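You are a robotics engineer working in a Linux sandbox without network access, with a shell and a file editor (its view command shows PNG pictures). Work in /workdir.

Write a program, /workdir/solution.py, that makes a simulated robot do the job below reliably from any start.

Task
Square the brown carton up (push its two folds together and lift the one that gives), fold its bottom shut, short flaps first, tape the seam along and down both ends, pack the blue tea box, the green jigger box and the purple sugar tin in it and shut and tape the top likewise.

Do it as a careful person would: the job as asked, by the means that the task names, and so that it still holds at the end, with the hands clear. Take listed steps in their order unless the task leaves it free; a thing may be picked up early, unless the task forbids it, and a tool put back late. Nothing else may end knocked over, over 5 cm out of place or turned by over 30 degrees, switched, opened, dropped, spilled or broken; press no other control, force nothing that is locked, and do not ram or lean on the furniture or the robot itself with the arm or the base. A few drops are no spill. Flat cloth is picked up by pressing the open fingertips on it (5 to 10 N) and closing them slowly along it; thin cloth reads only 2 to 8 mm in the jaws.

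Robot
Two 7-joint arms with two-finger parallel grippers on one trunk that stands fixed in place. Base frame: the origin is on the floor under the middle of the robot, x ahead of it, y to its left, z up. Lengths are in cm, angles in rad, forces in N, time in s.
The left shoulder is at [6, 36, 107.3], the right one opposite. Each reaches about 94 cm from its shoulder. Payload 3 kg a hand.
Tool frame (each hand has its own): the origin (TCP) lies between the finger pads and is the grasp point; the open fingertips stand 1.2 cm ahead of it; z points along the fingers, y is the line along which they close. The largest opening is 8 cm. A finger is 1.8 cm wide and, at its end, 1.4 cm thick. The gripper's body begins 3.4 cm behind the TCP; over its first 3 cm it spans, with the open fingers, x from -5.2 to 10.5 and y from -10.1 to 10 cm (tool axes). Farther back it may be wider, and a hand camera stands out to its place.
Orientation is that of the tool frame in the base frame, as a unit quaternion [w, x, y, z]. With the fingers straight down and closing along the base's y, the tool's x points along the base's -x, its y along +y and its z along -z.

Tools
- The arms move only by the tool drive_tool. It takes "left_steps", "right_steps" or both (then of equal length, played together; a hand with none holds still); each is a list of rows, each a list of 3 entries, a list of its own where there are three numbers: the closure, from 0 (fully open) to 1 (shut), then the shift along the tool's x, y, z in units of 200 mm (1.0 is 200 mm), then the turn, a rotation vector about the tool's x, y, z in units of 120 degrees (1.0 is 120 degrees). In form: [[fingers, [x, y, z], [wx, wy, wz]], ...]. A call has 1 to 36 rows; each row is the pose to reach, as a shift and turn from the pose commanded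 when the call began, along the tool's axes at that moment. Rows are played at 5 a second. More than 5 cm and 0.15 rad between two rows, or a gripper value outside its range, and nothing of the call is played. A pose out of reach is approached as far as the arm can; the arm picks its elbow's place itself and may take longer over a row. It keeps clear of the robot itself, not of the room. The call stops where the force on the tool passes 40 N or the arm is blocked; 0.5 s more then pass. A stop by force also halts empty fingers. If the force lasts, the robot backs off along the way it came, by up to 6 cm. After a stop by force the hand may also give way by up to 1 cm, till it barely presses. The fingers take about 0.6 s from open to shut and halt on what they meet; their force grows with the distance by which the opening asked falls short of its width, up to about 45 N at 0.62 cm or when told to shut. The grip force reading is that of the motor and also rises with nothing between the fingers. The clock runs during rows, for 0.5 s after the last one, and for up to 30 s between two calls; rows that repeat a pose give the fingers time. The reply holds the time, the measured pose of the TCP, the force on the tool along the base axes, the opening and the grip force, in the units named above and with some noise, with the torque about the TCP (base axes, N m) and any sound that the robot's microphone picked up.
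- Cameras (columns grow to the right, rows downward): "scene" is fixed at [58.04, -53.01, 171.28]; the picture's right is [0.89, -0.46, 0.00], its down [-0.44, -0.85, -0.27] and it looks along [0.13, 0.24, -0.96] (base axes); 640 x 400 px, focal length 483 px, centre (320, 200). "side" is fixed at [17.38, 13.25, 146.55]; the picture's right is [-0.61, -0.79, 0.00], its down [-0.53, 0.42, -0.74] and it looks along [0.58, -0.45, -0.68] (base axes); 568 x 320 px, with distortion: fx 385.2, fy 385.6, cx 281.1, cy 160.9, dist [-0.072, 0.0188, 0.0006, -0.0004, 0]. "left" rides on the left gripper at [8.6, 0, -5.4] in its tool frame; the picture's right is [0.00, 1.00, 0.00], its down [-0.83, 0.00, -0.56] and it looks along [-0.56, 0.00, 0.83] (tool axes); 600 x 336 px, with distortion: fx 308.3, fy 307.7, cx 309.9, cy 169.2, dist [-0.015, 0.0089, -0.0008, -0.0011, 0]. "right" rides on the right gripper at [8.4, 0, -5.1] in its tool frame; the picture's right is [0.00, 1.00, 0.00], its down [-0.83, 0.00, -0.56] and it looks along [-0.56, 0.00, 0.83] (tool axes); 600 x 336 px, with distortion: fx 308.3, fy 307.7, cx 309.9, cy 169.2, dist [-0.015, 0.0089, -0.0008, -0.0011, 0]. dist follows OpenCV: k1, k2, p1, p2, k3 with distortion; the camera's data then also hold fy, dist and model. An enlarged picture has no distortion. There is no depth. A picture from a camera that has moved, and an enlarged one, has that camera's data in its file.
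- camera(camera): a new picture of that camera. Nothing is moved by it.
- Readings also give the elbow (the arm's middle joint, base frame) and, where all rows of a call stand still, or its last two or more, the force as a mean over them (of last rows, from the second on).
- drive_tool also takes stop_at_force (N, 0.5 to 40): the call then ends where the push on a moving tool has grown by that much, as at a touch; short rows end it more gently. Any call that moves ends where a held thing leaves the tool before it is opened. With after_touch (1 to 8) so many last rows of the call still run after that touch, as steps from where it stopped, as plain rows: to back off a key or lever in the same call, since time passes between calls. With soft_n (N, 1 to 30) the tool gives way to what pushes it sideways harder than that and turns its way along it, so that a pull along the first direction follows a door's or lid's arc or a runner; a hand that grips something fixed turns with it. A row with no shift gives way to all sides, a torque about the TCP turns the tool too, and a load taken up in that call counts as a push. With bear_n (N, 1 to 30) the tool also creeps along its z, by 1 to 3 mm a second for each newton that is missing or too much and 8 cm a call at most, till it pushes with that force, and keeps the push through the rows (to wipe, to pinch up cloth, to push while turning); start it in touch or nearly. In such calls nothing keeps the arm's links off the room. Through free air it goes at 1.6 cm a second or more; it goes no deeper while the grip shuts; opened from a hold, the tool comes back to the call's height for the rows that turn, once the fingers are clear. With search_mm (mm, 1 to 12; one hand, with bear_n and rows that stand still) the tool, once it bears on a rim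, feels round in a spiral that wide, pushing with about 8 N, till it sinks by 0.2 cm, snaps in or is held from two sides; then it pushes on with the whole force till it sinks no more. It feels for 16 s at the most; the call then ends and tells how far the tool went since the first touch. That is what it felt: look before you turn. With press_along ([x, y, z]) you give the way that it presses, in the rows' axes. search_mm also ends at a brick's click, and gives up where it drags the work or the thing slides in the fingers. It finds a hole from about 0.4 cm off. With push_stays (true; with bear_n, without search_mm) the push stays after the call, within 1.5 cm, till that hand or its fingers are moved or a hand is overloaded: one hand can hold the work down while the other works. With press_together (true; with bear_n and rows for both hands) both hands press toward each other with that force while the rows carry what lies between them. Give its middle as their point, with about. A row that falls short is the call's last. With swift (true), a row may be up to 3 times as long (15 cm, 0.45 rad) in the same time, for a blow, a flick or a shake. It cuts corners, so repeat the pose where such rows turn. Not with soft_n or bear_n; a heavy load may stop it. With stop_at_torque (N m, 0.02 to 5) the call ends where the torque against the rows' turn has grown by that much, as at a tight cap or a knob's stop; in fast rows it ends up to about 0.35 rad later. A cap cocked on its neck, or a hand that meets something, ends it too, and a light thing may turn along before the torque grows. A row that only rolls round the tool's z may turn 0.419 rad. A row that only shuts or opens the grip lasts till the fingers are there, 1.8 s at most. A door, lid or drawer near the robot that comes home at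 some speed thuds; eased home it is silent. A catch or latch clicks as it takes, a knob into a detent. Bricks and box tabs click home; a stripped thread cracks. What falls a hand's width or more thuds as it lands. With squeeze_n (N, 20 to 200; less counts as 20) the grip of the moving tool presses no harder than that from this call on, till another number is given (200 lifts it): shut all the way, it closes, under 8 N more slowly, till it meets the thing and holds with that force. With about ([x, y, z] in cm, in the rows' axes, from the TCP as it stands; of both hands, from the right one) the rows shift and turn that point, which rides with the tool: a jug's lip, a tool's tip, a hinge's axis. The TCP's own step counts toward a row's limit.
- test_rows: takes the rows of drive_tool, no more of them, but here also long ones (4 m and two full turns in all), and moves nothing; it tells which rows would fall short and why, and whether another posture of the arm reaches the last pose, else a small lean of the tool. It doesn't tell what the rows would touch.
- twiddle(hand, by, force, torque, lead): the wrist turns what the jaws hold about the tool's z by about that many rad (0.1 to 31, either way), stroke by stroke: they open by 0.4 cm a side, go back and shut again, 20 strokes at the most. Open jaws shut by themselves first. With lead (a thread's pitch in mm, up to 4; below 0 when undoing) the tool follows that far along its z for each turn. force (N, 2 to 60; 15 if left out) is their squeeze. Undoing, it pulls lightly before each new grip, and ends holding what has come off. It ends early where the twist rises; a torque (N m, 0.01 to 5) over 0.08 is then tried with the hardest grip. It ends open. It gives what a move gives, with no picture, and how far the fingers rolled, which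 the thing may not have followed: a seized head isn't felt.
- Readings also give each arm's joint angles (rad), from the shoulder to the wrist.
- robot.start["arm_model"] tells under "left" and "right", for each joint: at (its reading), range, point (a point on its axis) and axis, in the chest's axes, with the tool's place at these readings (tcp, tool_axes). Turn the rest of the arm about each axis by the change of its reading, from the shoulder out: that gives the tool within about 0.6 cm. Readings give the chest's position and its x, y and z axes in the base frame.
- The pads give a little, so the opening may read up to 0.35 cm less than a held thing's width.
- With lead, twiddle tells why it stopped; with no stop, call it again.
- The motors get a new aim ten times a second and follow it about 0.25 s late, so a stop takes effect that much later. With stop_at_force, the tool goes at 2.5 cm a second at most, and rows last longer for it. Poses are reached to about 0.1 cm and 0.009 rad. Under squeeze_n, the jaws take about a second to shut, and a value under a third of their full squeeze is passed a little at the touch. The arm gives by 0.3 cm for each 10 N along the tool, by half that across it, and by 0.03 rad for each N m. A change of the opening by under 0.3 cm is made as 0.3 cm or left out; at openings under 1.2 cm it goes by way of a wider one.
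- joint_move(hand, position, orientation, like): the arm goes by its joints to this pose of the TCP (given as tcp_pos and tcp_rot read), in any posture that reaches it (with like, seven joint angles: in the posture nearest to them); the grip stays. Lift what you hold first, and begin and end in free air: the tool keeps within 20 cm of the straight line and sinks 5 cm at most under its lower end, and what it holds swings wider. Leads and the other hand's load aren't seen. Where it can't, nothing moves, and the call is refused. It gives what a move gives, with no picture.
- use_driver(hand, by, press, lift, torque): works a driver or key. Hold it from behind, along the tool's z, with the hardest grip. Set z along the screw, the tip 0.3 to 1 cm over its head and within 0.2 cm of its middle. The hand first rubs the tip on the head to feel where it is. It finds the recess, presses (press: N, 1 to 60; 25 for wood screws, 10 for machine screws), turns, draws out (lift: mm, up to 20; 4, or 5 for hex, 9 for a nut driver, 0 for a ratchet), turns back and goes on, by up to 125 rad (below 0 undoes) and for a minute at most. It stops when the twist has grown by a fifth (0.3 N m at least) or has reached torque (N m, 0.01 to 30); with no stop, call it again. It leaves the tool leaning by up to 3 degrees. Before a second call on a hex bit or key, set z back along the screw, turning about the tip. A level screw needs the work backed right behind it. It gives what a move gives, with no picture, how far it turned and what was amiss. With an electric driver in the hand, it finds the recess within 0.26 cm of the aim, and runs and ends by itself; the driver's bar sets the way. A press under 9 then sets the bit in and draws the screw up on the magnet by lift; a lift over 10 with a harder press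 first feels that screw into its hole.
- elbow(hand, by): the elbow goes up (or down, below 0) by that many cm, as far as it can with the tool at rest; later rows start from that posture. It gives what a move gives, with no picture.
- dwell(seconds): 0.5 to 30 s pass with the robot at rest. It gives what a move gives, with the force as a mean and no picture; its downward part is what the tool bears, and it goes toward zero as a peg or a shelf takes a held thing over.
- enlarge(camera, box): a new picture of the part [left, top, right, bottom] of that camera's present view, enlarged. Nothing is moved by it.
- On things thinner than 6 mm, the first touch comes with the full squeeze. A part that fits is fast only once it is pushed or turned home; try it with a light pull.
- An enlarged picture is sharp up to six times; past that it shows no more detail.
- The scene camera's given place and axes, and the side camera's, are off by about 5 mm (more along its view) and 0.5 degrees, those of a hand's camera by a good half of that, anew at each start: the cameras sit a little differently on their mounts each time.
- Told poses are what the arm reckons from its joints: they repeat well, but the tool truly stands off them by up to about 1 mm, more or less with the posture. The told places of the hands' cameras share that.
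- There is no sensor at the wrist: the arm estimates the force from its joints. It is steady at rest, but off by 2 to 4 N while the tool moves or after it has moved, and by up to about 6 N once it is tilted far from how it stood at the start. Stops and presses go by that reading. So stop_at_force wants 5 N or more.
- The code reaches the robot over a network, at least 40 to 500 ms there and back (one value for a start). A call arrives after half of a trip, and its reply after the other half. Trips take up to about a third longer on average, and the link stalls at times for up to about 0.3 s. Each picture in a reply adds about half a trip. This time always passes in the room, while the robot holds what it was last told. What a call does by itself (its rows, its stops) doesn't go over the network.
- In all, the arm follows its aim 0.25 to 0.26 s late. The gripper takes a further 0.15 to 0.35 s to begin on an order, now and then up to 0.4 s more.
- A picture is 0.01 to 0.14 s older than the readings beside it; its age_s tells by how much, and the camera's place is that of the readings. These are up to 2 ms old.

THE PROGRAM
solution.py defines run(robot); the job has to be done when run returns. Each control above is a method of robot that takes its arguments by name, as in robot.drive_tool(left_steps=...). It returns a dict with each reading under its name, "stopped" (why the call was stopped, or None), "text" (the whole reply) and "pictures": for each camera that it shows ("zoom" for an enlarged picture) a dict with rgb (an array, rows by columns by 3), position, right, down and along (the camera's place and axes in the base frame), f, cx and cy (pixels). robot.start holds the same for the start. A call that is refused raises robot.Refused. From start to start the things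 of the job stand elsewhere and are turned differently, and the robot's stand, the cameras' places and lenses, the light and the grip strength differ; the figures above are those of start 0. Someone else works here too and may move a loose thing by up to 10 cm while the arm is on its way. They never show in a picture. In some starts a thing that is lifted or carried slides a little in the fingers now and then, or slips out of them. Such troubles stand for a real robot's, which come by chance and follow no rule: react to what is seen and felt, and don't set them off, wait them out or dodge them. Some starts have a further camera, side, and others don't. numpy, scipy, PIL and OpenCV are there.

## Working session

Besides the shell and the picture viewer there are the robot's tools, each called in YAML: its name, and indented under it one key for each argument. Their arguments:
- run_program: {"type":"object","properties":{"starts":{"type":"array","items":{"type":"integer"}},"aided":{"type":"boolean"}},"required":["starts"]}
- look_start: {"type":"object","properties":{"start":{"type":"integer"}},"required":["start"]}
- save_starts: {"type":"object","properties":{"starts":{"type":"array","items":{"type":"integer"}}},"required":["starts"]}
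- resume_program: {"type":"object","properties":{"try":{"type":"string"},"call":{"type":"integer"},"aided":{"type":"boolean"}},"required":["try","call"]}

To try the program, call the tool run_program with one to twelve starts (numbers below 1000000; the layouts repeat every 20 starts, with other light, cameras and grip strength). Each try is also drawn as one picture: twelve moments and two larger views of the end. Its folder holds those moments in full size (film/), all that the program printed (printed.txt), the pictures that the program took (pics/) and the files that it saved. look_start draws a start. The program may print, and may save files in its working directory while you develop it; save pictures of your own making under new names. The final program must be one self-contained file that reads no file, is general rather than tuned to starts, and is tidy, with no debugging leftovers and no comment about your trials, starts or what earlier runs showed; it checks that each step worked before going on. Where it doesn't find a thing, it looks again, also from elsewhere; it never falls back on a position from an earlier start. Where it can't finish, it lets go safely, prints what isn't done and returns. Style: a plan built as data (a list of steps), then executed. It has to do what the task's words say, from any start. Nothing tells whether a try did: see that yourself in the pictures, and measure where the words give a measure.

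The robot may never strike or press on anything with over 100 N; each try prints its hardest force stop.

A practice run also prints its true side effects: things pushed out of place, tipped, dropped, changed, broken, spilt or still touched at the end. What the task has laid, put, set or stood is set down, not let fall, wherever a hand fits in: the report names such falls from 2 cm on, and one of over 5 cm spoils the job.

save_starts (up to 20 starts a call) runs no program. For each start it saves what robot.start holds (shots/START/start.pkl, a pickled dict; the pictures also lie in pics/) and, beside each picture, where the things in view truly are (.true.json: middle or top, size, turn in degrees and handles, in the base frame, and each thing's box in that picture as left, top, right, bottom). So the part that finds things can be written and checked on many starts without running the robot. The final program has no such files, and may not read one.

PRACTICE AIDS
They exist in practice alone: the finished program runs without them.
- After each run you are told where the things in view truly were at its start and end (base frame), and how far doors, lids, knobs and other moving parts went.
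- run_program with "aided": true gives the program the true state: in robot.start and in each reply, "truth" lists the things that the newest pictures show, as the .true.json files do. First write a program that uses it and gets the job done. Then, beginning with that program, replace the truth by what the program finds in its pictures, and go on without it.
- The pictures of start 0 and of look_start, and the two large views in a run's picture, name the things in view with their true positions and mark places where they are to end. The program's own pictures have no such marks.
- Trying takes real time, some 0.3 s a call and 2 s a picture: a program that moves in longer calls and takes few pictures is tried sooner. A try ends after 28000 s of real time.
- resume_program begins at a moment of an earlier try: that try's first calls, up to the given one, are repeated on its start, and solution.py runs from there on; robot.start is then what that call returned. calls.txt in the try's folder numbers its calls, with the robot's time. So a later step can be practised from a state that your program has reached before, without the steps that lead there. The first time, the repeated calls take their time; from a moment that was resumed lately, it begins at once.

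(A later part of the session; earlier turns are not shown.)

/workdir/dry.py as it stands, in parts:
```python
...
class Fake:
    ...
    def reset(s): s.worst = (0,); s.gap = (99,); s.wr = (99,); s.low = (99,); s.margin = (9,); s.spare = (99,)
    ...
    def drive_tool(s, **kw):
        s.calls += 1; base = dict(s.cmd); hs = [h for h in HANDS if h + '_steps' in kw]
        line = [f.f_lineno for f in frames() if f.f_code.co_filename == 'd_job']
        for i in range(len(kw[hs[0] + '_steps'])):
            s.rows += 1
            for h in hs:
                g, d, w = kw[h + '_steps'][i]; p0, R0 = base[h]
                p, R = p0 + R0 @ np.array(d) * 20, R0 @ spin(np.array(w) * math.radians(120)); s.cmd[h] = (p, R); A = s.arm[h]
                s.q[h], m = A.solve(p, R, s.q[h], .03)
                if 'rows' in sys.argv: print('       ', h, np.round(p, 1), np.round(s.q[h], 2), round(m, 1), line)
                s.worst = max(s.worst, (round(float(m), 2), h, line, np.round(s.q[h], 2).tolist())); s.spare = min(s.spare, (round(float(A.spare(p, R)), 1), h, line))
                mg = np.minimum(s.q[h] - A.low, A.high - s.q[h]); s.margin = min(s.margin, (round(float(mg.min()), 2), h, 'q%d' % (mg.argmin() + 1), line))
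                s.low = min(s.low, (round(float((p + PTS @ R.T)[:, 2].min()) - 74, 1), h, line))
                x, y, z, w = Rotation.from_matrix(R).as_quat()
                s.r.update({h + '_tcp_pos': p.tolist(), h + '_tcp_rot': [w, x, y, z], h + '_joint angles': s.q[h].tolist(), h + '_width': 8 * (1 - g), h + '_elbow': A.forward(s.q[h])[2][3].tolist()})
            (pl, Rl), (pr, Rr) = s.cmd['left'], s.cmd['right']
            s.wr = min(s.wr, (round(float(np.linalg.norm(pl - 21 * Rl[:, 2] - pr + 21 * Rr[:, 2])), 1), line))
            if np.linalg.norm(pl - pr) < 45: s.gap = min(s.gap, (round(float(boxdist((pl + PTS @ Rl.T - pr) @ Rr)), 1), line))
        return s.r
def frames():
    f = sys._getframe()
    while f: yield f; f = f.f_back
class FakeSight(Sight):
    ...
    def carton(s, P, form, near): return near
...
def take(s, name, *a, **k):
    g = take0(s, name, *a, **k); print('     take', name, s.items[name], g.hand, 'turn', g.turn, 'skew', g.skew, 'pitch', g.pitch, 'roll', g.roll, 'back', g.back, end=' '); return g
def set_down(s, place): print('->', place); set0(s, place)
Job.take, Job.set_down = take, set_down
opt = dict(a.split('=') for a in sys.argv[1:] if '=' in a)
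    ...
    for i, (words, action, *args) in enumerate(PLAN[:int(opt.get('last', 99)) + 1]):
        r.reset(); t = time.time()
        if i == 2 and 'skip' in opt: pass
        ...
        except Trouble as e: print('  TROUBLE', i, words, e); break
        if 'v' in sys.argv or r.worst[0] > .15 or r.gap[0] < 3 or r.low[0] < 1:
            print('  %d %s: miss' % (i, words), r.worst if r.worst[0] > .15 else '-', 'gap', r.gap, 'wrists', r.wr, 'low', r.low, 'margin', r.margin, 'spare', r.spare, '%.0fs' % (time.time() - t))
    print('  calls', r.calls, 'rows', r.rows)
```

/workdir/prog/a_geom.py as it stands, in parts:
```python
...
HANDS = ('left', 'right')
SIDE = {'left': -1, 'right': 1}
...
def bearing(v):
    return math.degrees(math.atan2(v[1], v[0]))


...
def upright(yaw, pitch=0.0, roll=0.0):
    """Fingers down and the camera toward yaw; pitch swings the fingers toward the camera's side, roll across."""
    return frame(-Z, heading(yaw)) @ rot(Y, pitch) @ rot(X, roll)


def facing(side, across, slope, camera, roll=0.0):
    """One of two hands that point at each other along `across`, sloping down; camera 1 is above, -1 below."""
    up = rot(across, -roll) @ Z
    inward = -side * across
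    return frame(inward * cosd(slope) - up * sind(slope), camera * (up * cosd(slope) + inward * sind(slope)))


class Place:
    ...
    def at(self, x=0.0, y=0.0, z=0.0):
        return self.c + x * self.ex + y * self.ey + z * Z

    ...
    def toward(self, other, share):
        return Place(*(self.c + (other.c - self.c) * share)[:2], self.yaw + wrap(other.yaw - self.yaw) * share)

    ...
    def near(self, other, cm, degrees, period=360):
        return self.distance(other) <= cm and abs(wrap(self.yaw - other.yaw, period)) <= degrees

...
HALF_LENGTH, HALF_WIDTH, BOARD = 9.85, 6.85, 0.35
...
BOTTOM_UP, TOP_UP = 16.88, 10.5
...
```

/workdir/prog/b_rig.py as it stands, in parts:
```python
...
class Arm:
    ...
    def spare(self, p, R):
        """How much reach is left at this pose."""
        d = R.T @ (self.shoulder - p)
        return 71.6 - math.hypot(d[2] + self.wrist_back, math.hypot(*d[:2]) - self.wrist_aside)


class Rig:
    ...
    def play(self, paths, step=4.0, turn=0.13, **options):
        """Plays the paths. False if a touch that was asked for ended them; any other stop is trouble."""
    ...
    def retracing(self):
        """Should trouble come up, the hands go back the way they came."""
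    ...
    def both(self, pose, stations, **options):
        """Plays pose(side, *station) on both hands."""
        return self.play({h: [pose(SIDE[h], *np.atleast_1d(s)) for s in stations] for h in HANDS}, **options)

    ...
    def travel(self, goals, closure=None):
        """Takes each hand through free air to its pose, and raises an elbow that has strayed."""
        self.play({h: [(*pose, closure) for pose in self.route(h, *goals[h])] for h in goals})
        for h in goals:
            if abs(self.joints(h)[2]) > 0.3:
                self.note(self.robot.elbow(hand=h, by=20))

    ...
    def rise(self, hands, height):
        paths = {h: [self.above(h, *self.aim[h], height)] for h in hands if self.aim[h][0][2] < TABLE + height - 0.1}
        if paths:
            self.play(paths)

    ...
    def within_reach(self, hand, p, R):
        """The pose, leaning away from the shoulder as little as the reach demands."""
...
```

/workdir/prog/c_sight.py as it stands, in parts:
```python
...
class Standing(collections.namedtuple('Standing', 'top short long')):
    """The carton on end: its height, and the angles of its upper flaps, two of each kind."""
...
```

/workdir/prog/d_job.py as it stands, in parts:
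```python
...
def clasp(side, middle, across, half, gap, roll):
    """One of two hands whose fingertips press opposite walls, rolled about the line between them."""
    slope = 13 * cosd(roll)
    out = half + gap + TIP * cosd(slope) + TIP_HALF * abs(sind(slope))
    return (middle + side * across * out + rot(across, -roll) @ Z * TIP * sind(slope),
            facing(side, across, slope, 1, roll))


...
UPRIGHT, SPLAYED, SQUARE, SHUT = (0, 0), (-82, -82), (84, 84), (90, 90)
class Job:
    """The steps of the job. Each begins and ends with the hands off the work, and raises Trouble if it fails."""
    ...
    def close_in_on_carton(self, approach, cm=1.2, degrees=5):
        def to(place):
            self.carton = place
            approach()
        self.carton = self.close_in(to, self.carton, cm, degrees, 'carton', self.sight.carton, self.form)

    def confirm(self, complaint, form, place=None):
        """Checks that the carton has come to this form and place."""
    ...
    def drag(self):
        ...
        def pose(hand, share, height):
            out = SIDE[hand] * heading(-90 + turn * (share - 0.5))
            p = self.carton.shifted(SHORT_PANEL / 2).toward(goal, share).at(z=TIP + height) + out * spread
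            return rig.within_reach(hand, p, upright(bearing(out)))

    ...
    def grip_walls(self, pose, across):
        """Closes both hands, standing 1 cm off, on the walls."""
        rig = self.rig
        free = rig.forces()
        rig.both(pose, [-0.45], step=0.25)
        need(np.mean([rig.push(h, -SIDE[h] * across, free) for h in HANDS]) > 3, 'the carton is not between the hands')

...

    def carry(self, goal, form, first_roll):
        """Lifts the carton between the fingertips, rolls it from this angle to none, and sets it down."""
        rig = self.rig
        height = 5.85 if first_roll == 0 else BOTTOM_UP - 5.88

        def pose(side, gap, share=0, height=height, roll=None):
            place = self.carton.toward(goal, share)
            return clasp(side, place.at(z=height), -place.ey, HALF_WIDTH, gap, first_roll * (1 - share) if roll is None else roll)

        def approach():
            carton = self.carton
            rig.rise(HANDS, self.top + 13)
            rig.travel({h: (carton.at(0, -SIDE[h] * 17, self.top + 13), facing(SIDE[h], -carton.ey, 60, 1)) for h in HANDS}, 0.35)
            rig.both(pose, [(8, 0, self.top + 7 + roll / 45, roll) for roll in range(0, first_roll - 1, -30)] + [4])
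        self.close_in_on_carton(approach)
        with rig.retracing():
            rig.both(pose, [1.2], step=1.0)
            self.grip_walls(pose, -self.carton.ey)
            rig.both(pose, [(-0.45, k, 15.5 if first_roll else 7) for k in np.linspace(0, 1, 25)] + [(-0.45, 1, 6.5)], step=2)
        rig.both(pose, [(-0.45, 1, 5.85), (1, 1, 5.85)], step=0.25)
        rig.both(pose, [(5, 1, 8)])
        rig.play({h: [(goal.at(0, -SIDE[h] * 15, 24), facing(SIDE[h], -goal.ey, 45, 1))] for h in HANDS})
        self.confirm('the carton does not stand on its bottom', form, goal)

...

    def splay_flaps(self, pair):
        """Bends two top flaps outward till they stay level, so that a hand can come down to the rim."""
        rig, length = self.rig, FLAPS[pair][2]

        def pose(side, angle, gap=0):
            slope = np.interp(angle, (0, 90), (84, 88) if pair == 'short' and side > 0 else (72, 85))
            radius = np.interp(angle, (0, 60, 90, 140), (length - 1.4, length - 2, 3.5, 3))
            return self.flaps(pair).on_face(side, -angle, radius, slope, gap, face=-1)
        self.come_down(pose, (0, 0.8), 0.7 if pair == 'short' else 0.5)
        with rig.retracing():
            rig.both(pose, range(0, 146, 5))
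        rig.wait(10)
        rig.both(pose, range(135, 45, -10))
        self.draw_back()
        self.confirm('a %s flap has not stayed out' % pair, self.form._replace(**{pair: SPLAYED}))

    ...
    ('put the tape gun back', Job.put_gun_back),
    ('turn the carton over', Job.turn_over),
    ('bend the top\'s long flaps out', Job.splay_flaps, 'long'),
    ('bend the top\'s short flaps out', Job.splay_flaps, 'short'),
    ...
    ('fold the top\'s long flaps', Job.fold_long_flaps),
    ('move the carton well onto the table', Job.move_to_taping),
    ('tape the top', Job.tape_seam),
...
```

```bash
    plain = getattr(Sight, name)
    def finder(self, pictures, *a):
        import time
        DEBUG.clear(); t0 = time.process_time(); p = plain(self, pictures, *a); T = robot.truth; t = None
        near = a[-1] if a and isinstance(a[-1], Place) else None
        if name == 'carton' and a[0] == FLAT: return p
        key = a[0] if name == 'item' else 'teal tape gun' if name == 'gun' else 'brown carton'
        if name in ('item', 'gun', 'flat', 'carton') and key in T:
            t = Place(*T[key]['centre'][:2], T[key]['yaw'])
            if name == 'carton' and isinstance(a[0], Standing): t = t.shifted(0, 6.67 if T[key]['centre'][2] > 83 else -6.67)
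        err = lambda q: '%+.1f %+.1f %+.0f' % (*(q.c - t.c)[:2], wrap(q.yaw - t.yaw, 180))
        dbg = ' '.join('%.2f' % v for d in DEBUG for x in d[1:] for v in np.ravel(x))
        flaps = ' '.join('%s=%.0f' % (''.join(w[0] for w in n[13:].split()), v['now']) for n, v in sorted(T.items()) if 'now' in v) if name == 'carton' else ''
        note('  #%d' % robot.n, name, a[0][:5] if name in ('item', 'inside') else '', p if name in ('item', 'gun', 'flat', 'carton', 'table_edge') else '', '[%s]' % dbg,
             ('err ' + err(p)) if t and p else ('true %s' % t) if t else '', ('reck ' + err(near)) if t and near else '', flaps, '%.1fs' % (time.process_time() - t0))
        return p
    setattr(Sight, name, finder)


def run(robot):
    import json, traceback
    robot = Counted(robot, STATE['call'] if STATE else 0)
    for name in ('item', 'gun', 'flat', 'carton', 'prefers', 'inside', 'taped', 'table_edge'): spy(robot, name)
    job = Job(robot)
    P = lambda p: p and [*p.c[:2], p.yaw]
    Q = lambda p: p and Place(*p)
    if STATE:
        job.items = {n: Q(p) for n, p in STATE['items'].items()}
        job.carton, job.gun, job.gun_home, job.gun_held = Q(STATE['carton']), Q(STATE['gun']), Q(STATE['home']), STATE['gun_held']
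        job.form = eval(STATE['form'])
        job.rig.closure = STATE['closure']; job.rig.aim = {h: (np.array(p), np.array(R)) for h, (p, R) in STATE['aim'].items()}
        job.bench = Bench(STATE['edge']); job.sight.edge = STATE['edge']
        job.sight.white = {k: np.array(v) for k, v in STATE['white'].items()}
    for k, (words, action, *args) in enumerate(PLAN):
        if k < FIRST: continue
        with open('states.txt', 'a') as f:
            f.write(json.dumps({'step': k, 'call': robot.n, 'items': {n: P(p) for n, p in job.items.items()}, 'carton': P(job.carton), 'gun': P(job.gun), 'home': P(job.gun_home), 'gun_held': bool(job.gun_held), 'form': repr(job.form), 'edge': job.sight.edge,
                                'white': {c: np.array(v, float).tolist() for c, v in job.sight.white.items()}, 'closure': job.rig.closure, 'aim': {h: [p.tolist(), R.tolist()] for h, (p, R) in job.rig.aim.items()}}) + '\n')
        if k > LAST: break
        note('%d %s (call %d, t=%.0f)' % (k, words, robot.n, job.rig.reply.get('clock', 0)))
        def traced(job, *args):
            try: action(job, *args)
            except Exception as e:
                tb = [f.name for f in traceback.extract_tb(e.__traceback__)][1:]
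                print('step', k, 'call', robot.n, tb[-4:]); note('  TROUBLE', robot.n, repr(e), tb)
                if not RETRY: raise SystemError(repr(e))
                raise
        try:
            if not attempt(job, words, traced, *args): print('GAVE UP at', k); break
        except Exception as e:
            print('FAILED', k, traceback.format_exc()[-500:] if RETRY else e); break
    else:
        print('ALL DONE t=%.0f' % job.rig.reply['clock'])
    if INSPECT and isinstance(job.form, Standing): inspect(job)
E
cat > build <<'E'
#!/usr/bin/env python3
"""build [final] [last=N] [from=RUN:STEP] [inspect] [noretry]"""
import sys, json, glob, re
a = sys.argv[1:]; opt = dict(x.split('=') for x in a if '=' in x)
R = lambda n: open('/workdir/prog/%s.py' % n).read()
s = R('a_geom') + R('b_rig') + R('c_sight') + R('d_job') + R('e_run')
if 'final' in a:
    s = re.sub(r'\n *DEBUG\.append.*', '', s).replace('\n\nDEBUG = []\n', '')
else:
    state, first = None, 0
    if 'from' in opt:
        run, first = opt['from'].split(':'); first = int(first)
        d = glob.glob('/workdir/runs/%s*' % run)[0]
        state = [j for j in map(json.loads, open(d + '/states.txt')) if j['step'] == first][0]
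        print('resume', d, 'call', state['call'])
    s += '\nINSPECT, RETRY = %r, %r' % ('inspect' in a, 'noretry' not in a)
    s += '\nSTATE = %r\nFIRST, LAST = %d, %d\n' % (state, first, int(opt.get('last', 99))) + R('z_dev')
open('/workdir/solution.py', 'w').write(s)
E
python3 - <<'E'
s=open('/workdir/dry.py').read()
s=s.replace("('a_geom', 'b_rig', 'd_job')","('a_geom', 'b_rig', 'c_sight', 'd_job')")
a=s.index('class FakeSight'); b=s.index('EDGE = {15')
s=s[:a]+'''class FakeSight(Sight):
    def look(s, *a): return []
    def item(s, P, name, near=None):
        if near: return near
        t = T[name]; return Place(*t['centre'][:2], 0 if name == TIN else t['yaw'])
    def gun(s, P, near=None): return near or Place(*GUNS[k % 20], 10)
    def flat(s, P, near=None): return near or Place(*T['brown carton']['centre'][:2], T['brown carton']['yaw'])
    def table_edge(s, P): return float(opt.get('edge', EDGE.get(k, 52)))
    def carton(s, P, form, near): return near
    def prefers(s, *a): return 1
    def taped(s, *a): return 1
    def inside(s, P, name, c): s.asked = getattr(s, 'asked', []) + [name]; return 99 * (s.asked.count(name) > 1)
GUNS = [(75,-70),(75,-65),(80,-70),(75,-60),(75,-65),(75,-60),(80,-60),(75,-65),(75,-65),(75,-70),(75,-65),(75,-60),(75,-60),(80,-60),(75,-70),(85,-60),(80,-60),(75,-60),(75,-60),(75,-60)]
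'''+s[b:]
s=s.replace("Job.check_hold = lambda s: None","Job.check_hold = Job.check_gun = lambda s: None")
open('/workdir/dry.py','w').write(s)
E
timeout 550 python3 dry.py 7 15 v 2>&1 | cut -c1-230
```

```text
START 7
  0 find the carton and the things: miss - gap (20.7, [143]) wrists (40.8, [143]) low (34.8, 'left', [143]) margin (0.47, 'right', 'q4', [143]) spare (26.9, 'left', [143]) 0s
     take green jigger box (76.80, 15.20, 19.0 deg) left turn 0 skew 0 pitch 0 roll 0 back 0 -> (60.00, 25.00, 90.0 deg)
     take purple sugar tin (66.30, 5.70, 0.0 deg) left turn 0 skew 0 pitch 0 roll 0 back 0 -> (70.00, 25.00, 90.0 deg)
     take blue tea box (75.60, -5.80, 95.0 deg) left turn 0 skew 0 pitch -20 roll 0 back 0 -> (80.00, 25.00, 90.0 deg)
  1 set the things aside: miss - gap (99,) wrists (58.5, [204, 216, 152, 217, 281]) low (2.3, 'left', [242, 281]) margin (0.5, 'left', 'q4', [265, 274]) spare (2.0, 'left', [222, 281]) 0s
  2 square the carton up: miss - gap (7.8, [365]) wrists (31.4, [365]) low (-1.3, 'left', [368]) margin (0.48, 'right', 'q4', [301, 162, 152, 163, 303, 317, 344, 348]) spare (8.2, 'left', [357]) 0s
  3 stand the carton bottom up: miss - gap (19.4, [394, 162, 152, 163, 396]) wrists (49.0, [394, 162, 152, 163, 396]) low (1.8, 'left', [380, 399]) margin (0.24, 'right', 'q7', [400]) spare (10.2, 'right', [402]) 0s
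  4 fold the bottom's short flaps: miss - gap (5.6, [428]) wrists (44.3, [428]) low (15.2, 'left', [428]) margin (0.78, 'left', 'q7', [428]) spare (15.8, 'right', [424, 162, 152, 163, 426]) 0s
  5 turn the bottom's seam ahead: miss - gap (24.6, [445, 162, 152, 163, 447]) wrists (42.0, [445, 162, 152, 163, 447]) low (24.9, 'left', [443, 162, 152, 163, 447]) margin (0.5, 'left', 'q4', [443, 162, 152, 163, 447]) spare (15.
  6 fold the bottom's long flaps: miss - gap (2.5, [508]) wrists (29.1, [508]) low (14.0, 'left', [508]) margin (0.53, 'left', 'q4', [465, 162, 152, 163, 466, 504]) spare (6.5, 'left', [465, 162, 152, 163, 466, 504]) 0s
  7 tape the bottom: miss - gap (1.4, [698]) wrists (28.2, [667, 696]) low (6.3, 'right', [633, 680]) margin (0.26, 'right', 'q4', [667, 705]) spare (7.0, 'left', [714, 707]) 0s
  8 put the tape gun back: miss - gap (23.6, [642, 651]) wrists (58.8, [642, 651]) low (6.1, 'right', [644, 651]) margin (0.47, 'right', 'q4', [647, 651]) spare (7.1, 'right', [647, 651]) 0s
  9 turn the carton over: miss - gap (17.5, [533, 540]) wrists (55.0, [527, 162, 152, 163, 529, 540]) low (0.8, 'left', [534, 540]) margin (0.47, 'right', 'q4', [527, 162, 152, 163, 529, 540]) spare (3.3, 'left', [528, 162, 152, 1
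  10 bend the top's long flaps out: miss - gap (0.9, [465, 162, 152, 163, 466, 554]) wrists (22.7, [556]) low (11.6, 'left', [556]) margin (0.77, 'right', 'q4', [465, 162, 152, 163, 466, 554]) spare (7.5, 'left', [465, 162, 152, 1
  11 bend the top's short flaps out: miss - gap (4.4, [465, 162, 152, 163, 466, 554]) wrists (22.8, [465, 162, 152, 163, 466, 554]) low (11.2, 'left', [556]) margin (0.78, 'right', 'q2', [556]) spare (4.7, 'right', [556]) 0s
     take blue tea box (80.00, 25.00, 90.0 deg) left turn 0 skew 0 pitch 15 roll 0 back 2.3   12 pack the blue tea box: miss - gap (20.4, [568]) wrists (38.0, [568]) low (6.7, 'left', [222, 573]) margin (0.47, 'right', 'q4', [568]
     take green jigger box (60.00, 25.00, 90.0 deg) left turn 0 skew 0 pitch 15 roll 0 back 2.3   13 pack the green jigger box: miss - gap (25.6, [586, 162, 152, 163, 588, 573]) wrists (43.5, [586, 162, 152, 163, 588, 573]) low (6
     take purple sugar tin (70.00, 25.00, 90.0 deg) left turn 180 skew 0 pitch 0 roll 0 back 0.0   14 pack the purple sugar tin: miss - gap (22.9, [598, 573]) wrists (44.4, [204, 216, 152, 217, 573]) low (7.7, 'left', [222, 573]) 
  15 fold the top's short flaps: miss - gap (2.6, [489]) wrists (25.2, [489]) low (9.1, 'left', [489]) margin (0.49, 'right', 'q4', [465, 162, 152, 163, 466, 479, 487]) spare (1.4, 'right', [465, 162, 152, 163, 466, 479, 487]) 0s
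  16 fold the top's long flaps: miss - gap (2.5, [508]) wrists (25.5, [480, 502]) low (7.6, 'left', [508]) margin (0.75, 'right', 'q6', [508]) spare (6.3, 'right', [465, 162, 152, 163, 466, 479, 502]) 0s
  17 move the carton well onto the table: miss - gap (99,) wrists (99,) low (99,) margin (9,) spare (99,) 0s
  18 tape the top: miss - gap (1.4, [698]) wrists (28.2, [667, 696]) low (6.3, 'right', [633, 680]) margin (0.29, 'right', 'q4', [667, 705]) spare (8.0, 'right', [633, 680]) 0s
  19 put the tape gun back again: miss - gap (23.7, [642, 651]) wrists (58.8, [642, 651]) low (6.1, 'right', [644, 651]) margin (0.47, 'right', 'q4', [647, 651]) spare (7.1, 'right', [647, 651]) 0s
  20 clear the hands: miss - gap (99,) wrists (99,) low (99,) margin (9,) spare (99,) 0s
  calls 262 rows 2248
START 15
  0 find the carton and the things: miss - gap (99,) wrists (52.3, [143]) low (32.1, 'left', [143]) margin (0.47, 'right', 'q4', [143]) spare (24.3, 'left', [143]) 0s
     take purple sugar tin (81.10, 13.50, 0.0 deg) left turn 0 skew 0 pitch 0 roll 0 back 0 -> (66.00, 25.00, 90.0 deg)
     take blue tea box (77.00, -6.00, -69.0 deg) left turn 180 skew 0 pitch -20 roll 0 back 0 -> (75.25, 25.00, -90.0 deg)
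     take green jigger box (88.00, -5.90, 106.0 deg) right turn 0 skew -22 pitch 30 roll -17 back 0 -> (71.50, 0.00, 0.0 deg)
     take green jigger box (71.50, 0.00, 0.0 deg) left turn 0 skew 0 pitch 0 roll 0 back 0 -> (84.50, 25.00, 90.0 deg)
  1 set the things aside: miss - gap (16.6, [215, 152, 217, 281]) wrists (34.4, [215, 152, 217, 281]) low (2.1, 'right', [222, 281]) margin (0.33, 'right', 'q7', [204, 216, 152, 217, 281]) spare (0.5, 'left', [242, 281]) 1s
  2 square the carton up: miss - gap (5.0, [301, 162, 152, 163, 303, 317, 344, 348]) wrists (18.0, [301, 162, 152, 163, 303, 317, 344, 348]) low (-1.3, 'left', [368]) margin (0.5, 'left', 'q2', [306, 317, 344, 348]) spare (1.5, 'l
  3 stand the carton bottom up: miss - gap (19.5, [394, 162, 152, 163, 396]) wrists (49.0, [394, 162, 152, 163, 396]) low (1.8, 'left', [380, 399]) margin (0.12, 'right', 'q7', [400]) spare (5.8, 'right', [402]) 0s
  4 fold the bottom's short flaps: miss - gap (5.6, [428]) wrists (44.3, [428]) low (15.2, 'left', [428]) margin (0.75, 'left', 'q7', [428]) spare (11.2, 'right', [424, 162, 152, 163, 426]) 0s
  5 turn the bottom's seam ahead: miss - gap (24.1, [445, 162, 152, 163, 447]) wrists (41.2, [445, 162, 152, 163, 447]) low (24.9, 'left', [443, 162, 152, 163, 447]) margin (0.5, 'left', 'q4', [443, 162, 152, 163, 447]) spare (10.
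  6 fold the bottom's long flaps: miss - gap (2.5, [508]) wrists (29.1, [508]) low (14.0, 'left', [508]) margin (0.53, 'left', 'q4', [465, 162, 152, 163, 466, 504]) spare (3.0, 'left', [465, 162, 152, 163, 466, 504]) 0s
  7 tape the bottom: miss - gap (1.4, [698]) wrists (28.2, [667, 696]) low (6.3, 'right', [633, 680]) margin (0.37, 'right', 'q5', [667, 705]) spare (0.8, 'right', [633, 680]) 0s
  8 put the tape gun back: miss - gap (23.7, [642, 651]) wrists (59.0, [642, 651]) low (6.1, 'right', [644, 651]) margin (0.46, 'right', 'q2', [644, 651]) spare (0.5, 'right', [647, 651]) 0s
  9 turn the carton over: miss (6.37, 'left', [534, 540], [0.24, 1.7, 0.17, 0.13, 1.07, 1.64, 1.26]) gap (17.5, [533, 540]) wrists (55.0, [527, 162, 152, 163, 529, 540]) low (0.8, 'left', [534, 540]) margin (0.03, 'left', 'q2', [5
  10 bend the top's long flaps out: miss (10.06, 'left', [473, 559], [0.26, 1.43, 1.79, 0.13, -1.58, 1.93, -1.5]) gap (0.9, [465, 162, 152, 163, 466, 554]) wrists (22.7, [556]) low (11.6, 'left', [556]) margin (0.03, 'left', 'q4',
  11 bend the top's short flaps out: miss (18.2, 'left', [473, 559], [0.55, 1.39, 1.57, 0.13, -1.58, 1.95, 0.34]) gap (4.2, [465, 162, 152, 163, 466, 554]) wrists (23.4, [465, 162, 152, 163, 466, 554]) low (11.2, 'left', [556]) ma
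     take blue tea box (75.25, 25.00, -90.0 deg) left turn 0 skew 0 pitch 15 roll 0 back 2.3   12 pack the blue tea box: miss (15.92, 'left', [204, 216, 152, 217, 573], [0.53, 1.39, 1.57, 0.13, -1.58, 2.03, 0.32]) gap (20.2, [568]
     take green jigger box (84.50, 25.00, 90.0 deg) left turn 180 skew 0 pitch 15 roll 0 back 2.3   13 pack the green jigger box: miss (6.65, 'left', [586, 162, 152, 163, 588, 573], [0.27, 1.5, 1.7, 0.13, -1.59, 1.67, -0.21]) gap 
     take purple sugar tin (66.00, 25.00, 90.0 deg) left turn 180 skew 0 pitch 0 roll 0 back 0.0   14 pack the purple sugar tin: miss (15.19, 'left', [585, 162, 152, 163, 588, 573], [0.1, 1.58, 1.6, 0.13, -1.58, 1.87, 1.81]) gap (
  15 fold the top's short flaps: miss (17.49, 'left', [473, 492], [0.55, 1.4, 1.52, 0.13, -1.58, 1.78, 0.33]) gap (2.6, [489]) wrists (25.2, [489]) low (9.1, 'left', [489]) margin (0.03, 'left', 'q4', [464, 162, 152, 163, 466, 479
  16 fold the top's long flaps: miss (15.93, 'left', [465, 162, 152, 163, 466, 479, 502], [0.54, 1.4, 1.53, 0.13, -1.58, 1.83, 0.24]) gap (2.5, [508]) wrists (25.5, [480, 502]) low (7.6, 'left', [508]) margin (0.03, 'left', 'q4', 
  17 move the carton well onto the table: miss (19.65, 'left', [380, 532, 544], [0.22, 1.7, 2.78, 0.13, -1.46, 1.68, 1.33]) gap (15.7, [527, 162, 152, 163, 529, 544]) wrists (48.6, [527, 162, 152, 163, 529, 544]) low (0.8, 'left',
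  18 tape the top: miss (12.22, 'left', [699], [0.44, 1.47, -1.6, 0.13, 1.58, 1.71, -0.05]) gap (1.4, [698]) wrists (28.2, [667, 696]) low (6.3, 'right', [633, 680]) margin (0.03, 'left', 'q4', [658, 701]) spare (0.8, 'right', [63
  19 put the tape gun back again: miss (27.77, 'left', [647, 651], [0.24, 1.12, -1.69, 0.13, 1.58, 2.53, 0.06]) gap (23.8, [642, 651]) wrists (59.0, [642, 651]) low (6.1, 'right', [644, 651]) margin (0.03, 'left', 'q4', [647, 651]
  20 clear the hands: miss - gap (99,) wrists (99,) low (99,) margin (9,) spare (99,) 0s
  calls 310 rows 2710
```

```bash
cd /workdir; python3 - <<'E'
s=open('/workdir/dry.py').read()
s=s.replace("line = [f.f_lineno for f in frames() if f.f_code.co_filename == 'd_job']","line = [f.f_lineno for f in frames() if f.f_code.co_filename == 'd_job'][0]")
a=s.index("        if 'v' in sys.argv or r.worst"); b=s.index("    print('  calls'")
s=s[:a]+'''        F = lambda t: ' '.join(str(v)[:5] if isinstance(v, str) else str(v) for v in t)
        out = [('miss', r.worst, r.worst[0] > .15), ('gap', r.gap, r.gap[0] < .8), ('wrists', r.wr, r.wr[0] < 21.5), ('low', r.low, r.low[0] < .7 and i != 2), ('margin', r.margin, r.margin[0] < .1), ('spare', r.spare, r.spare[0] < .3)]
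        out = ['%s %s' % (n, F(t)) for n, t, bad in out if bad or 'v' in sys.argv]
        if out: print('  %d %s:' % (i, words[:16]), ' | '.join(out))
        if r.worst[0] > 2: break
'''+s[b:]
s=s.replace("print('     take', name","'t' in sys.argv and print('     take', name").replace("def set_down(s, place): print(","def set_down(s, place): 't' in sys.argv and print(")
s=s.replace("if 'rows' in sys.argv: print","if opt.get('rows') == str(i_step[0]): print").replace("        r.reset(); t = time.time()","        r.reset(); t = time.time(); i_step[0] = i").replace("opt = dict(","i_step = [0]\nopt = dict(")
open('/workdir/dry.py','w').write(s)
E
python3 dry.py 15 rows=9 last=9 | grep -v right | awk 'NR%4==0' | cut -c1-120
```

```text
        left [ 48.6  28.3 105.8] [ 0.38 -0.33 -0.2   2.45 -0.05  1.02  0.35] 0.0 527
        left [ 53.8  25.  105.5] [ 0.39 -0.14 -0.18  2.27  0.05  1.03  0.54] 0.0 527
        left [ 59.   21.7 105.1] [ 0.4   0.04 -0.17  2.07  0.16  1.06  0.71] 0.0 527
        left [ 64.3  18.3 104.8] [ 0.39  0.22 -0.17  1.84  0.29  1.13  0.86] 0.0 527
        left [ 69.5  15.  104.4] [ 0.37  0.42 -0.16  1.57  0.42  1.23  1.02] 0.0 527
        left [ 74.7  11.6 104.1] [ 0.32  0.66 -0.13  1.22  0.55  1.37  1.2 ] 0.0 527
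        left [ 77.2   9.8 102.2] [ 0.19  0.86 -0.02  0.98  0.76  1.5   1.25] 0.0 528
        left [77.1  9.4 99. ] [0.02 1.05 0.15 0.92 1.04 1.62 1.15] 0.0 528
        left [77.   9.3 97.7] [-0.03  1.05  0.22  1.02  1.13  1.57  0.77] 0.0 528
        left [76.9  9.3 97.1] [-0.07  1.05  0.28  1.08  1.17  1.54  0.31] 0.0 528
        left [76.9  9.2 96.5] [-0.1   1.13  0.33  1.    1.17  1.59 -0.1 ] 0.0 528
        left [77.   9.1 95.9] [-0.08  1.29  0.36  0.77  1.12  1.71 -0.44] 0.0 528
        left [77.1  9.2 95.4] [-0.2   1.54  1.04  0.55  0.4   1.69 -0.67] 0.7 528
        left [77.2  9.2 95. ] [-0.26  1.62  1.37  0.61 -0.01  1.66 -1.  ] 1.0 528
        left [77.1  9.2 94.5] [-0.1   1.63  1.35  0.32 -0.03  1.74 -1.42] 0.0 528
        left [76.6  8.  91.2] [ 0.02  1.7   1.37  0.13 -0.08  1.74 -1.76] 0.6 528
        left [75.1  3.8 85.3] [ 0.16  1.7  -0.02  0.13  1.31  1.7  -1.87] 0.9 531
        left [74.5  2.2 85.3] [ 0.18  1.7  -0.02  0.13  1.32  1.68 -1.87] 1.1 380
        left [74.2  1.3 85.3] [ 0.2   1.7  -0.02  0.13  1.32  1.67 -1.86] 1.2 380
        left [74.1  1.3 89.8] [ 0.13  1.7   1.1   0.13  0.21  1.67 -1.71] 1.4 533
        left [73.8  1.  89.7] [ 0.13  1.7   1.05  0.13  0.27  1.71 -1.46] 0.5 533
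        left [73.5  0.7 89.7] [ 0.13  1.7   0.94  0.15  0.41  1.73 -1.22] 0.0 533
        left [73.2  0.4 89.6] [ 0.11  1.7   0.94  0.19  0.46  1.74 -0.97] 0.0 533
        left [72.8  0.2 89.6] [ 0.19  1.7   0.09  0.14  1.37  1.79 -0.74] 0.2 533
        left [72.4 -0.1 89.5] [ 0.2   1.7  -0.01  0.16  1.51  1.77 -0.49] 1.2 533
        left [72.  -0.4 89.5] [ 0.21  1.7  -0.01  0.17  1.53  1.74 -0.23] 2.5 533
        left [71.6 -0.5 89.5] [ 0.22  1.7  -0.01  0.16  1.52  1.7   0.03] 3.8 533
        left [71.3 -0.7 89.6] [ 0.22  1.7  -0.01  0.14  1.49  1.66  0.32] 4.7 533
        left [70.9 -1.  89.7] [ 0.25  1.7  -0.26  0.13  1.71  1.66  0.59] 5.3 533
        left [70.6 -1.2 89.7] [ 0.29  1.7  -0.72  0.13  2.11  1.69  0.87] 5.3 533
        left [70.4 -1.5 89.8] [ 0.3   1.7  -0.94  0.13  2.29  1.73  1.14] 4.8 533
        left [70.2 -1.7 88. ] [ 0.29  1.7  -0.61  0.13  1.93  1.73  1.31] 3.9 533
        left [70.2 -1.7 80.8] [0.24 1.7  0.18 0.13 1.07 1.64 1.27] 5.9 533
        left [70.3 -1.4 80.1] [0.24 1.7  0.17 0.13 1.07 1.64 1.26] 6.4 534
        left [70.6 -0.5 80.1] [0.22 1.7  0.17 0.13 1.07 1.65 1.26] 6.3 534
        left [72.2  3.8 85.4] [0.13 1.7  0.55 0.13 0.64 1.69 1.3 ] 3.3 536
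        left [72.6  5.1 98. ] [ 0.16  1.54  2.36  0.13 -1.56  1.82  1.6 ] 4.7 536
```

```bash
cd /workdir; cat > sub.py <<'E'
def sub(name, old, new, count=1):
    path = '/workdir/prog/%s.py' % {'a': 'a_geom', 'b': 'b_rig', 'c': 'c_sight', 'd': 'd_job', 'e': 'e_run', 'z': 'z_dev'}[name]
    s = open(path).read()
    assert old in s, (path, old[:70])
    open(path, 'w').write(s.replace(old, new, count))
def between(name, a, b, new):
    path = '/workdir/prog/%s.py' % {'a': 'a_geom', 'b': 'b_rig', 'c': 'c_sight', 'd': 'd_job', 'e': 'e_run', 'z': 'z_dev'}[name]
    s = open(path).read(); i = s.index(a); j = s.index(b, i)
    open(path, 'w').write(s[:i] + new + s[j:])
E
python3 - <<'E'
from sub import *
between('d', '    def carry(self', '    def splay_flaps', '''    def carry(self, goal, form, roll, along=0.0):
        """Lifts the carton between the fingertips, rolls it by this angle on the way, and sets it down."""
        rig = self.rig
        first, last = (5.85 if top == TOP_UP else 11.0 for top in (self.top, form.top))

        def pose(side, gap, share=0, height=first, rolled=None):
            place = self.carton.toward(goal, share)
            return clasp(side, place.at(along, 0, height), -place.ey, HALF_WIDTH, gap, roll * (share - 1) if rolled is None else rolled)

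        def over(place, hand, height, slope):
            return place.at(along, -SIDE[hand] * 16, height), facing(SIDE[hand], -place.ey, slope, 1)

        def approach():
            rig.rise(HANDS, self.top + 13)
            rig.travel({h: over(self.carton, h, self.top + 13, 60) for h in HANDS}, 0.35)
            rig.both(pose, [(8, 0, self.top + 7 - a / 45, -a) for a in range(0, roll + 1, 30)] + [4])
        self.close_in_on_carton(approach)
        with rig.retracing():
            rig.both(pose, [1.2], step=1.0)
            self.grip_walls(pose, -self.carton.ey)
            rig.both(pose, [(-0.45, k, 15.5 if roll else last + 0.4) for k in np.linspace(0, 1, 25)] + [(-0.45, 1, last + 0.65)], step=2)
        rig.both(pose, [(-0.45, 1, last), (1, 1, last)], step=0.25)
        rig.both(pose, [(5, 1, last + 2.2)])
        rig.play({h: [over(goal, h, form.top + 13, 50)] for h in HANDS})
        self.confirm('the carton does not stand as it should', form, goal)

    def turn_over(self):
        self.carry(self.bench.packing, Standing(TOP_UP, UPRIGHT, UPRIGHT), 180)

    def move_carton(self, purpose):
        goal = getattr(self.bench, purpose)
        if not self.carton.near(goal, 2.5, 6):
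            self.carry(goal, self.form, 0, -4)

''')
sub('d', """    ('turn the carton over', Job.turn_over),
""", """    ('bring the carton within easy reach', Job.move_carton, 'packing'),
    ('turn the carton over', Job.turn_over),
""")
sub('d', "Job.move_to_taping)", "Job.move_carton, 'taping')")
E
timeout 570 python3 dry.py $(seq 0 19) 2>&1 | cut -c1-150 | paste -sd' ' | sed 's/START/\nSTART/g'
```

```text
START 0   2 square the carto: wrists 17.3 301   calls 296 rows 2498 
START 1   2 square the carto: wrists 18.0 301   calls 286 rows 2496 
START 2   calls 281 rows 2462 
START 3   2 square the carto: wrists 18.0 301   calls 272 rows 2329 
START 4   2 square the carto: wrists 18.0 301   calls 272 rows 2385 
START 5   2 square the carto: wrists 18.0 301   calls 289 rows 2458 
START 6   2 square the carto: wrists 18.0 301   calls 271 rows 2370 
START 7   calls 262 rows 2250 
START 8   2 square the carto: wrists 18.0 301   calls 270 rows 2302 
START 9   2 square the carto: wrists 18.0 301   calls 269 rows 2333 
START 10   2 square the carto: wrists 18.0 301   calls 277 rows 2327 
START 11   2 square the carto: wrists 16.8 301   calls 283 rows 2427 
START 12   2 square the carto: wrists 18.0 301   calls 268 rows 2270 
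START 13   2 square the carto: wrists 18.0 301   calls 272 rows 2329 
START 14   2 square the carto: wrists 18.0 301   calls 270 rows 2298 
START 15   2 square the carto: wrists 18.0 301   calls 307 rows 2782 
START 16   calls 265 rows 2268 
START 17   calls 268 rows 2289 
START 18   calls 264 rows 2273 
START 19   2 square the carto: wrists 18.0 308   calls 262 rows 2243
```

```bash
cd /workdir; python3 - <<'E'
from sub import *
sub('d', "return rig.within_reach(hand, p, upright(bearing(out)))", "return rig.within_reach(hand, p, upright(bearing(out), 0 if far else -12))")
E
timeout 570 python3 dry.py 0 1 11 15 19 last=2 2>&1 | cut -c1-150 | paste -sd' ' | sed 's/START/\nSTART/g'; ./build inspect
```

```text
START 0   calls 91 rows 672 
START 1   calls 86 rows 672 
START 11   calls 80 rows 558 
START 15   calls 86 rows 677 
START 19   calls 61 rows 422
```

run_program:
  starts: [11]
  aided: true

```text
start 11: the program ran to its end; ended at 511 s after 323 calls; force stops 1, the hardest at 100 N; side effects: none; picture: runs/061_start11/film.png
truly, at the start (base frame, cm): brown carton middle [68.4, -25.7, 74.2], turned 47.0 degrees; blue tea box middle [66.3, -1.5, 76.1], turned 49.0 degrees; brown carton inside top [71.7, -28.7, 80.8], turned 47.0 degrees; green jigger box middle [72.6, 16.7, 76.1], turned -67.0 degrees; purple sugar tin middle [83.6, 6.4, 76.0], turned -66.0 degrees; brown carton left wall middle [66.4, -27.9, 74.8], turned to 2.0 degrees (shut 90.0, open 0.0); brown carton left bottom flap middle [72.3, -33.3, 74.8], turned to 0.0 degrees (shut 90.0, open 0.0); brown carton left top flap middle [60.5, -22.5, 74.8], turned to 0.0 degrees (shut 90.0, open 0.0); brown carton front bottom flap middle [74.6, -31.4, 74.2],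 turned to 0.0 degrees (shut 90.0, open 0.0); brown carton front top flap middle [62.2, -20.0, 74.2], turned to 0.0 degrees (shut 90.0, open 0.0); teal tape gun middle [75.0, -60.1, 76.9], turned 10.0 degrees; brown carton back top flap middle [71.0, -10.5, 75.0], turned to 0.0 degrees (shut 90.0, open 0.0); brown carton right top flap middle [73.3, -8.5, 74.4], turned to -0.0 degrees (shut 90.0, open 0.0); brown carton back wall middle [77.2, -16.1, 75.0], turned to 178.0 degrees (shut 90.0, open 0.0); brown carton back bottom flap middle [83.4, -21.8, 75.0], turned to 0.0 degrees (shut 90.0, open 0.0)
truly, at the end (base frame, cm): brown carton middle [63.9, -14.4, 85.6], turned -22.0 degrees; blue tea box middle [80.0, 24.6, 76.1], turned 90.0 degrees; brown carton inside top [66.4, -8.2, 90.1], turned -22.0 degrees; green jigger box middle [60.0, 24.7, 76.1], turned -90.0 degrees; purple sugar tin middle [69.9, 24.8, 76.0], turned 25.0 degrees; brown carton left bottom flap middle [60.5, -5.8, 90.5], turned to 86.9 degrees (shut 90.0, open 0.0); brown carton left wall middle [57.4, -4.6, 85.6], turned to 89.7 degrees (shut 90.0, open 0.0); brown carton front bottom flap middle [64.9, -11.9, 92.7], turned to 53.0 degrees (shut 90.0, open 0.0); brown carton back bottom flap middle [67.9, -4.4, 92.7], turned to 53.0 degrees (shut 90.0, open 0.0); brown carton back wall middle [68.9, -2.0, 85.6], turned to 90.3 degrees (shut 90.0, open 0.0); teal tape gun middle [70.9, -63.8, 76.9], turned 3.0 degrees
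truly, parts that move: brown carton left wall turns from 90 (shut) to 0 (open) degrees: 2 at the start, 2 to 135 on the way, 89.7 at the end; brown carton left bottom flap turns from 90 (shut) to 0 (open) degrees: 0 at the start, 0 to 137.9 on the way, 86.9 at the end; brown carton left top flap turns from 90 (shut) to 0 (open) degrees: 0 at the start, 0 to 0.5 on the way, 0.4 at the end; brown carton front bottom flap turns from 90 (shut) to 0 (open) degrees: 0 at the start, -0.3 to 90.4 on the way, 53 at the end; brown carton front top flap turns from 90 (shut) to 0 (open) degrees: 0 at the start, 0 to 1.2 on the way, 0.7 at the end; brown carton back top flap turns from 90 (shut) to 0 (open) degrees: 0 at the start, -0.2 to 1.4 on the way, 1.1 at the end; brown carton right top flap turns from 90 (shut) to 0 (open) degrees: -0 at the start, -0.1 to -0 on the way, -0 at the end; brown carton back wall turns from 90 (shut) to 0 (open) degrees: 178 at the start, 45 to 178 on the way, 90.3 at the end
step 7 call 271 ['tape_seam', 'press_roller', 'bear', 'need']
tape the bottom: nothing is there to press on
step 7 call 296 ['tape_seam', 'take_gun', 'play', 'need']
tape the bottom: a move was stopped: stopped in row 5 (right hand): the held thing left the tool; the commanded pose is now the measured one
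letting go: a move was stopped: stopped in row 10 (right hand): the force on the tool passed its limit at 100 N (the readings are from after the stop); the commanded pose is now the measured one
step 7 call 311 ['tape_seam', 'roll', 'check_gun']
tape the bottom: the tape gun is not well in the fingers
GAVE UP at 7
carton 66.54 -8.06 -21.2
```

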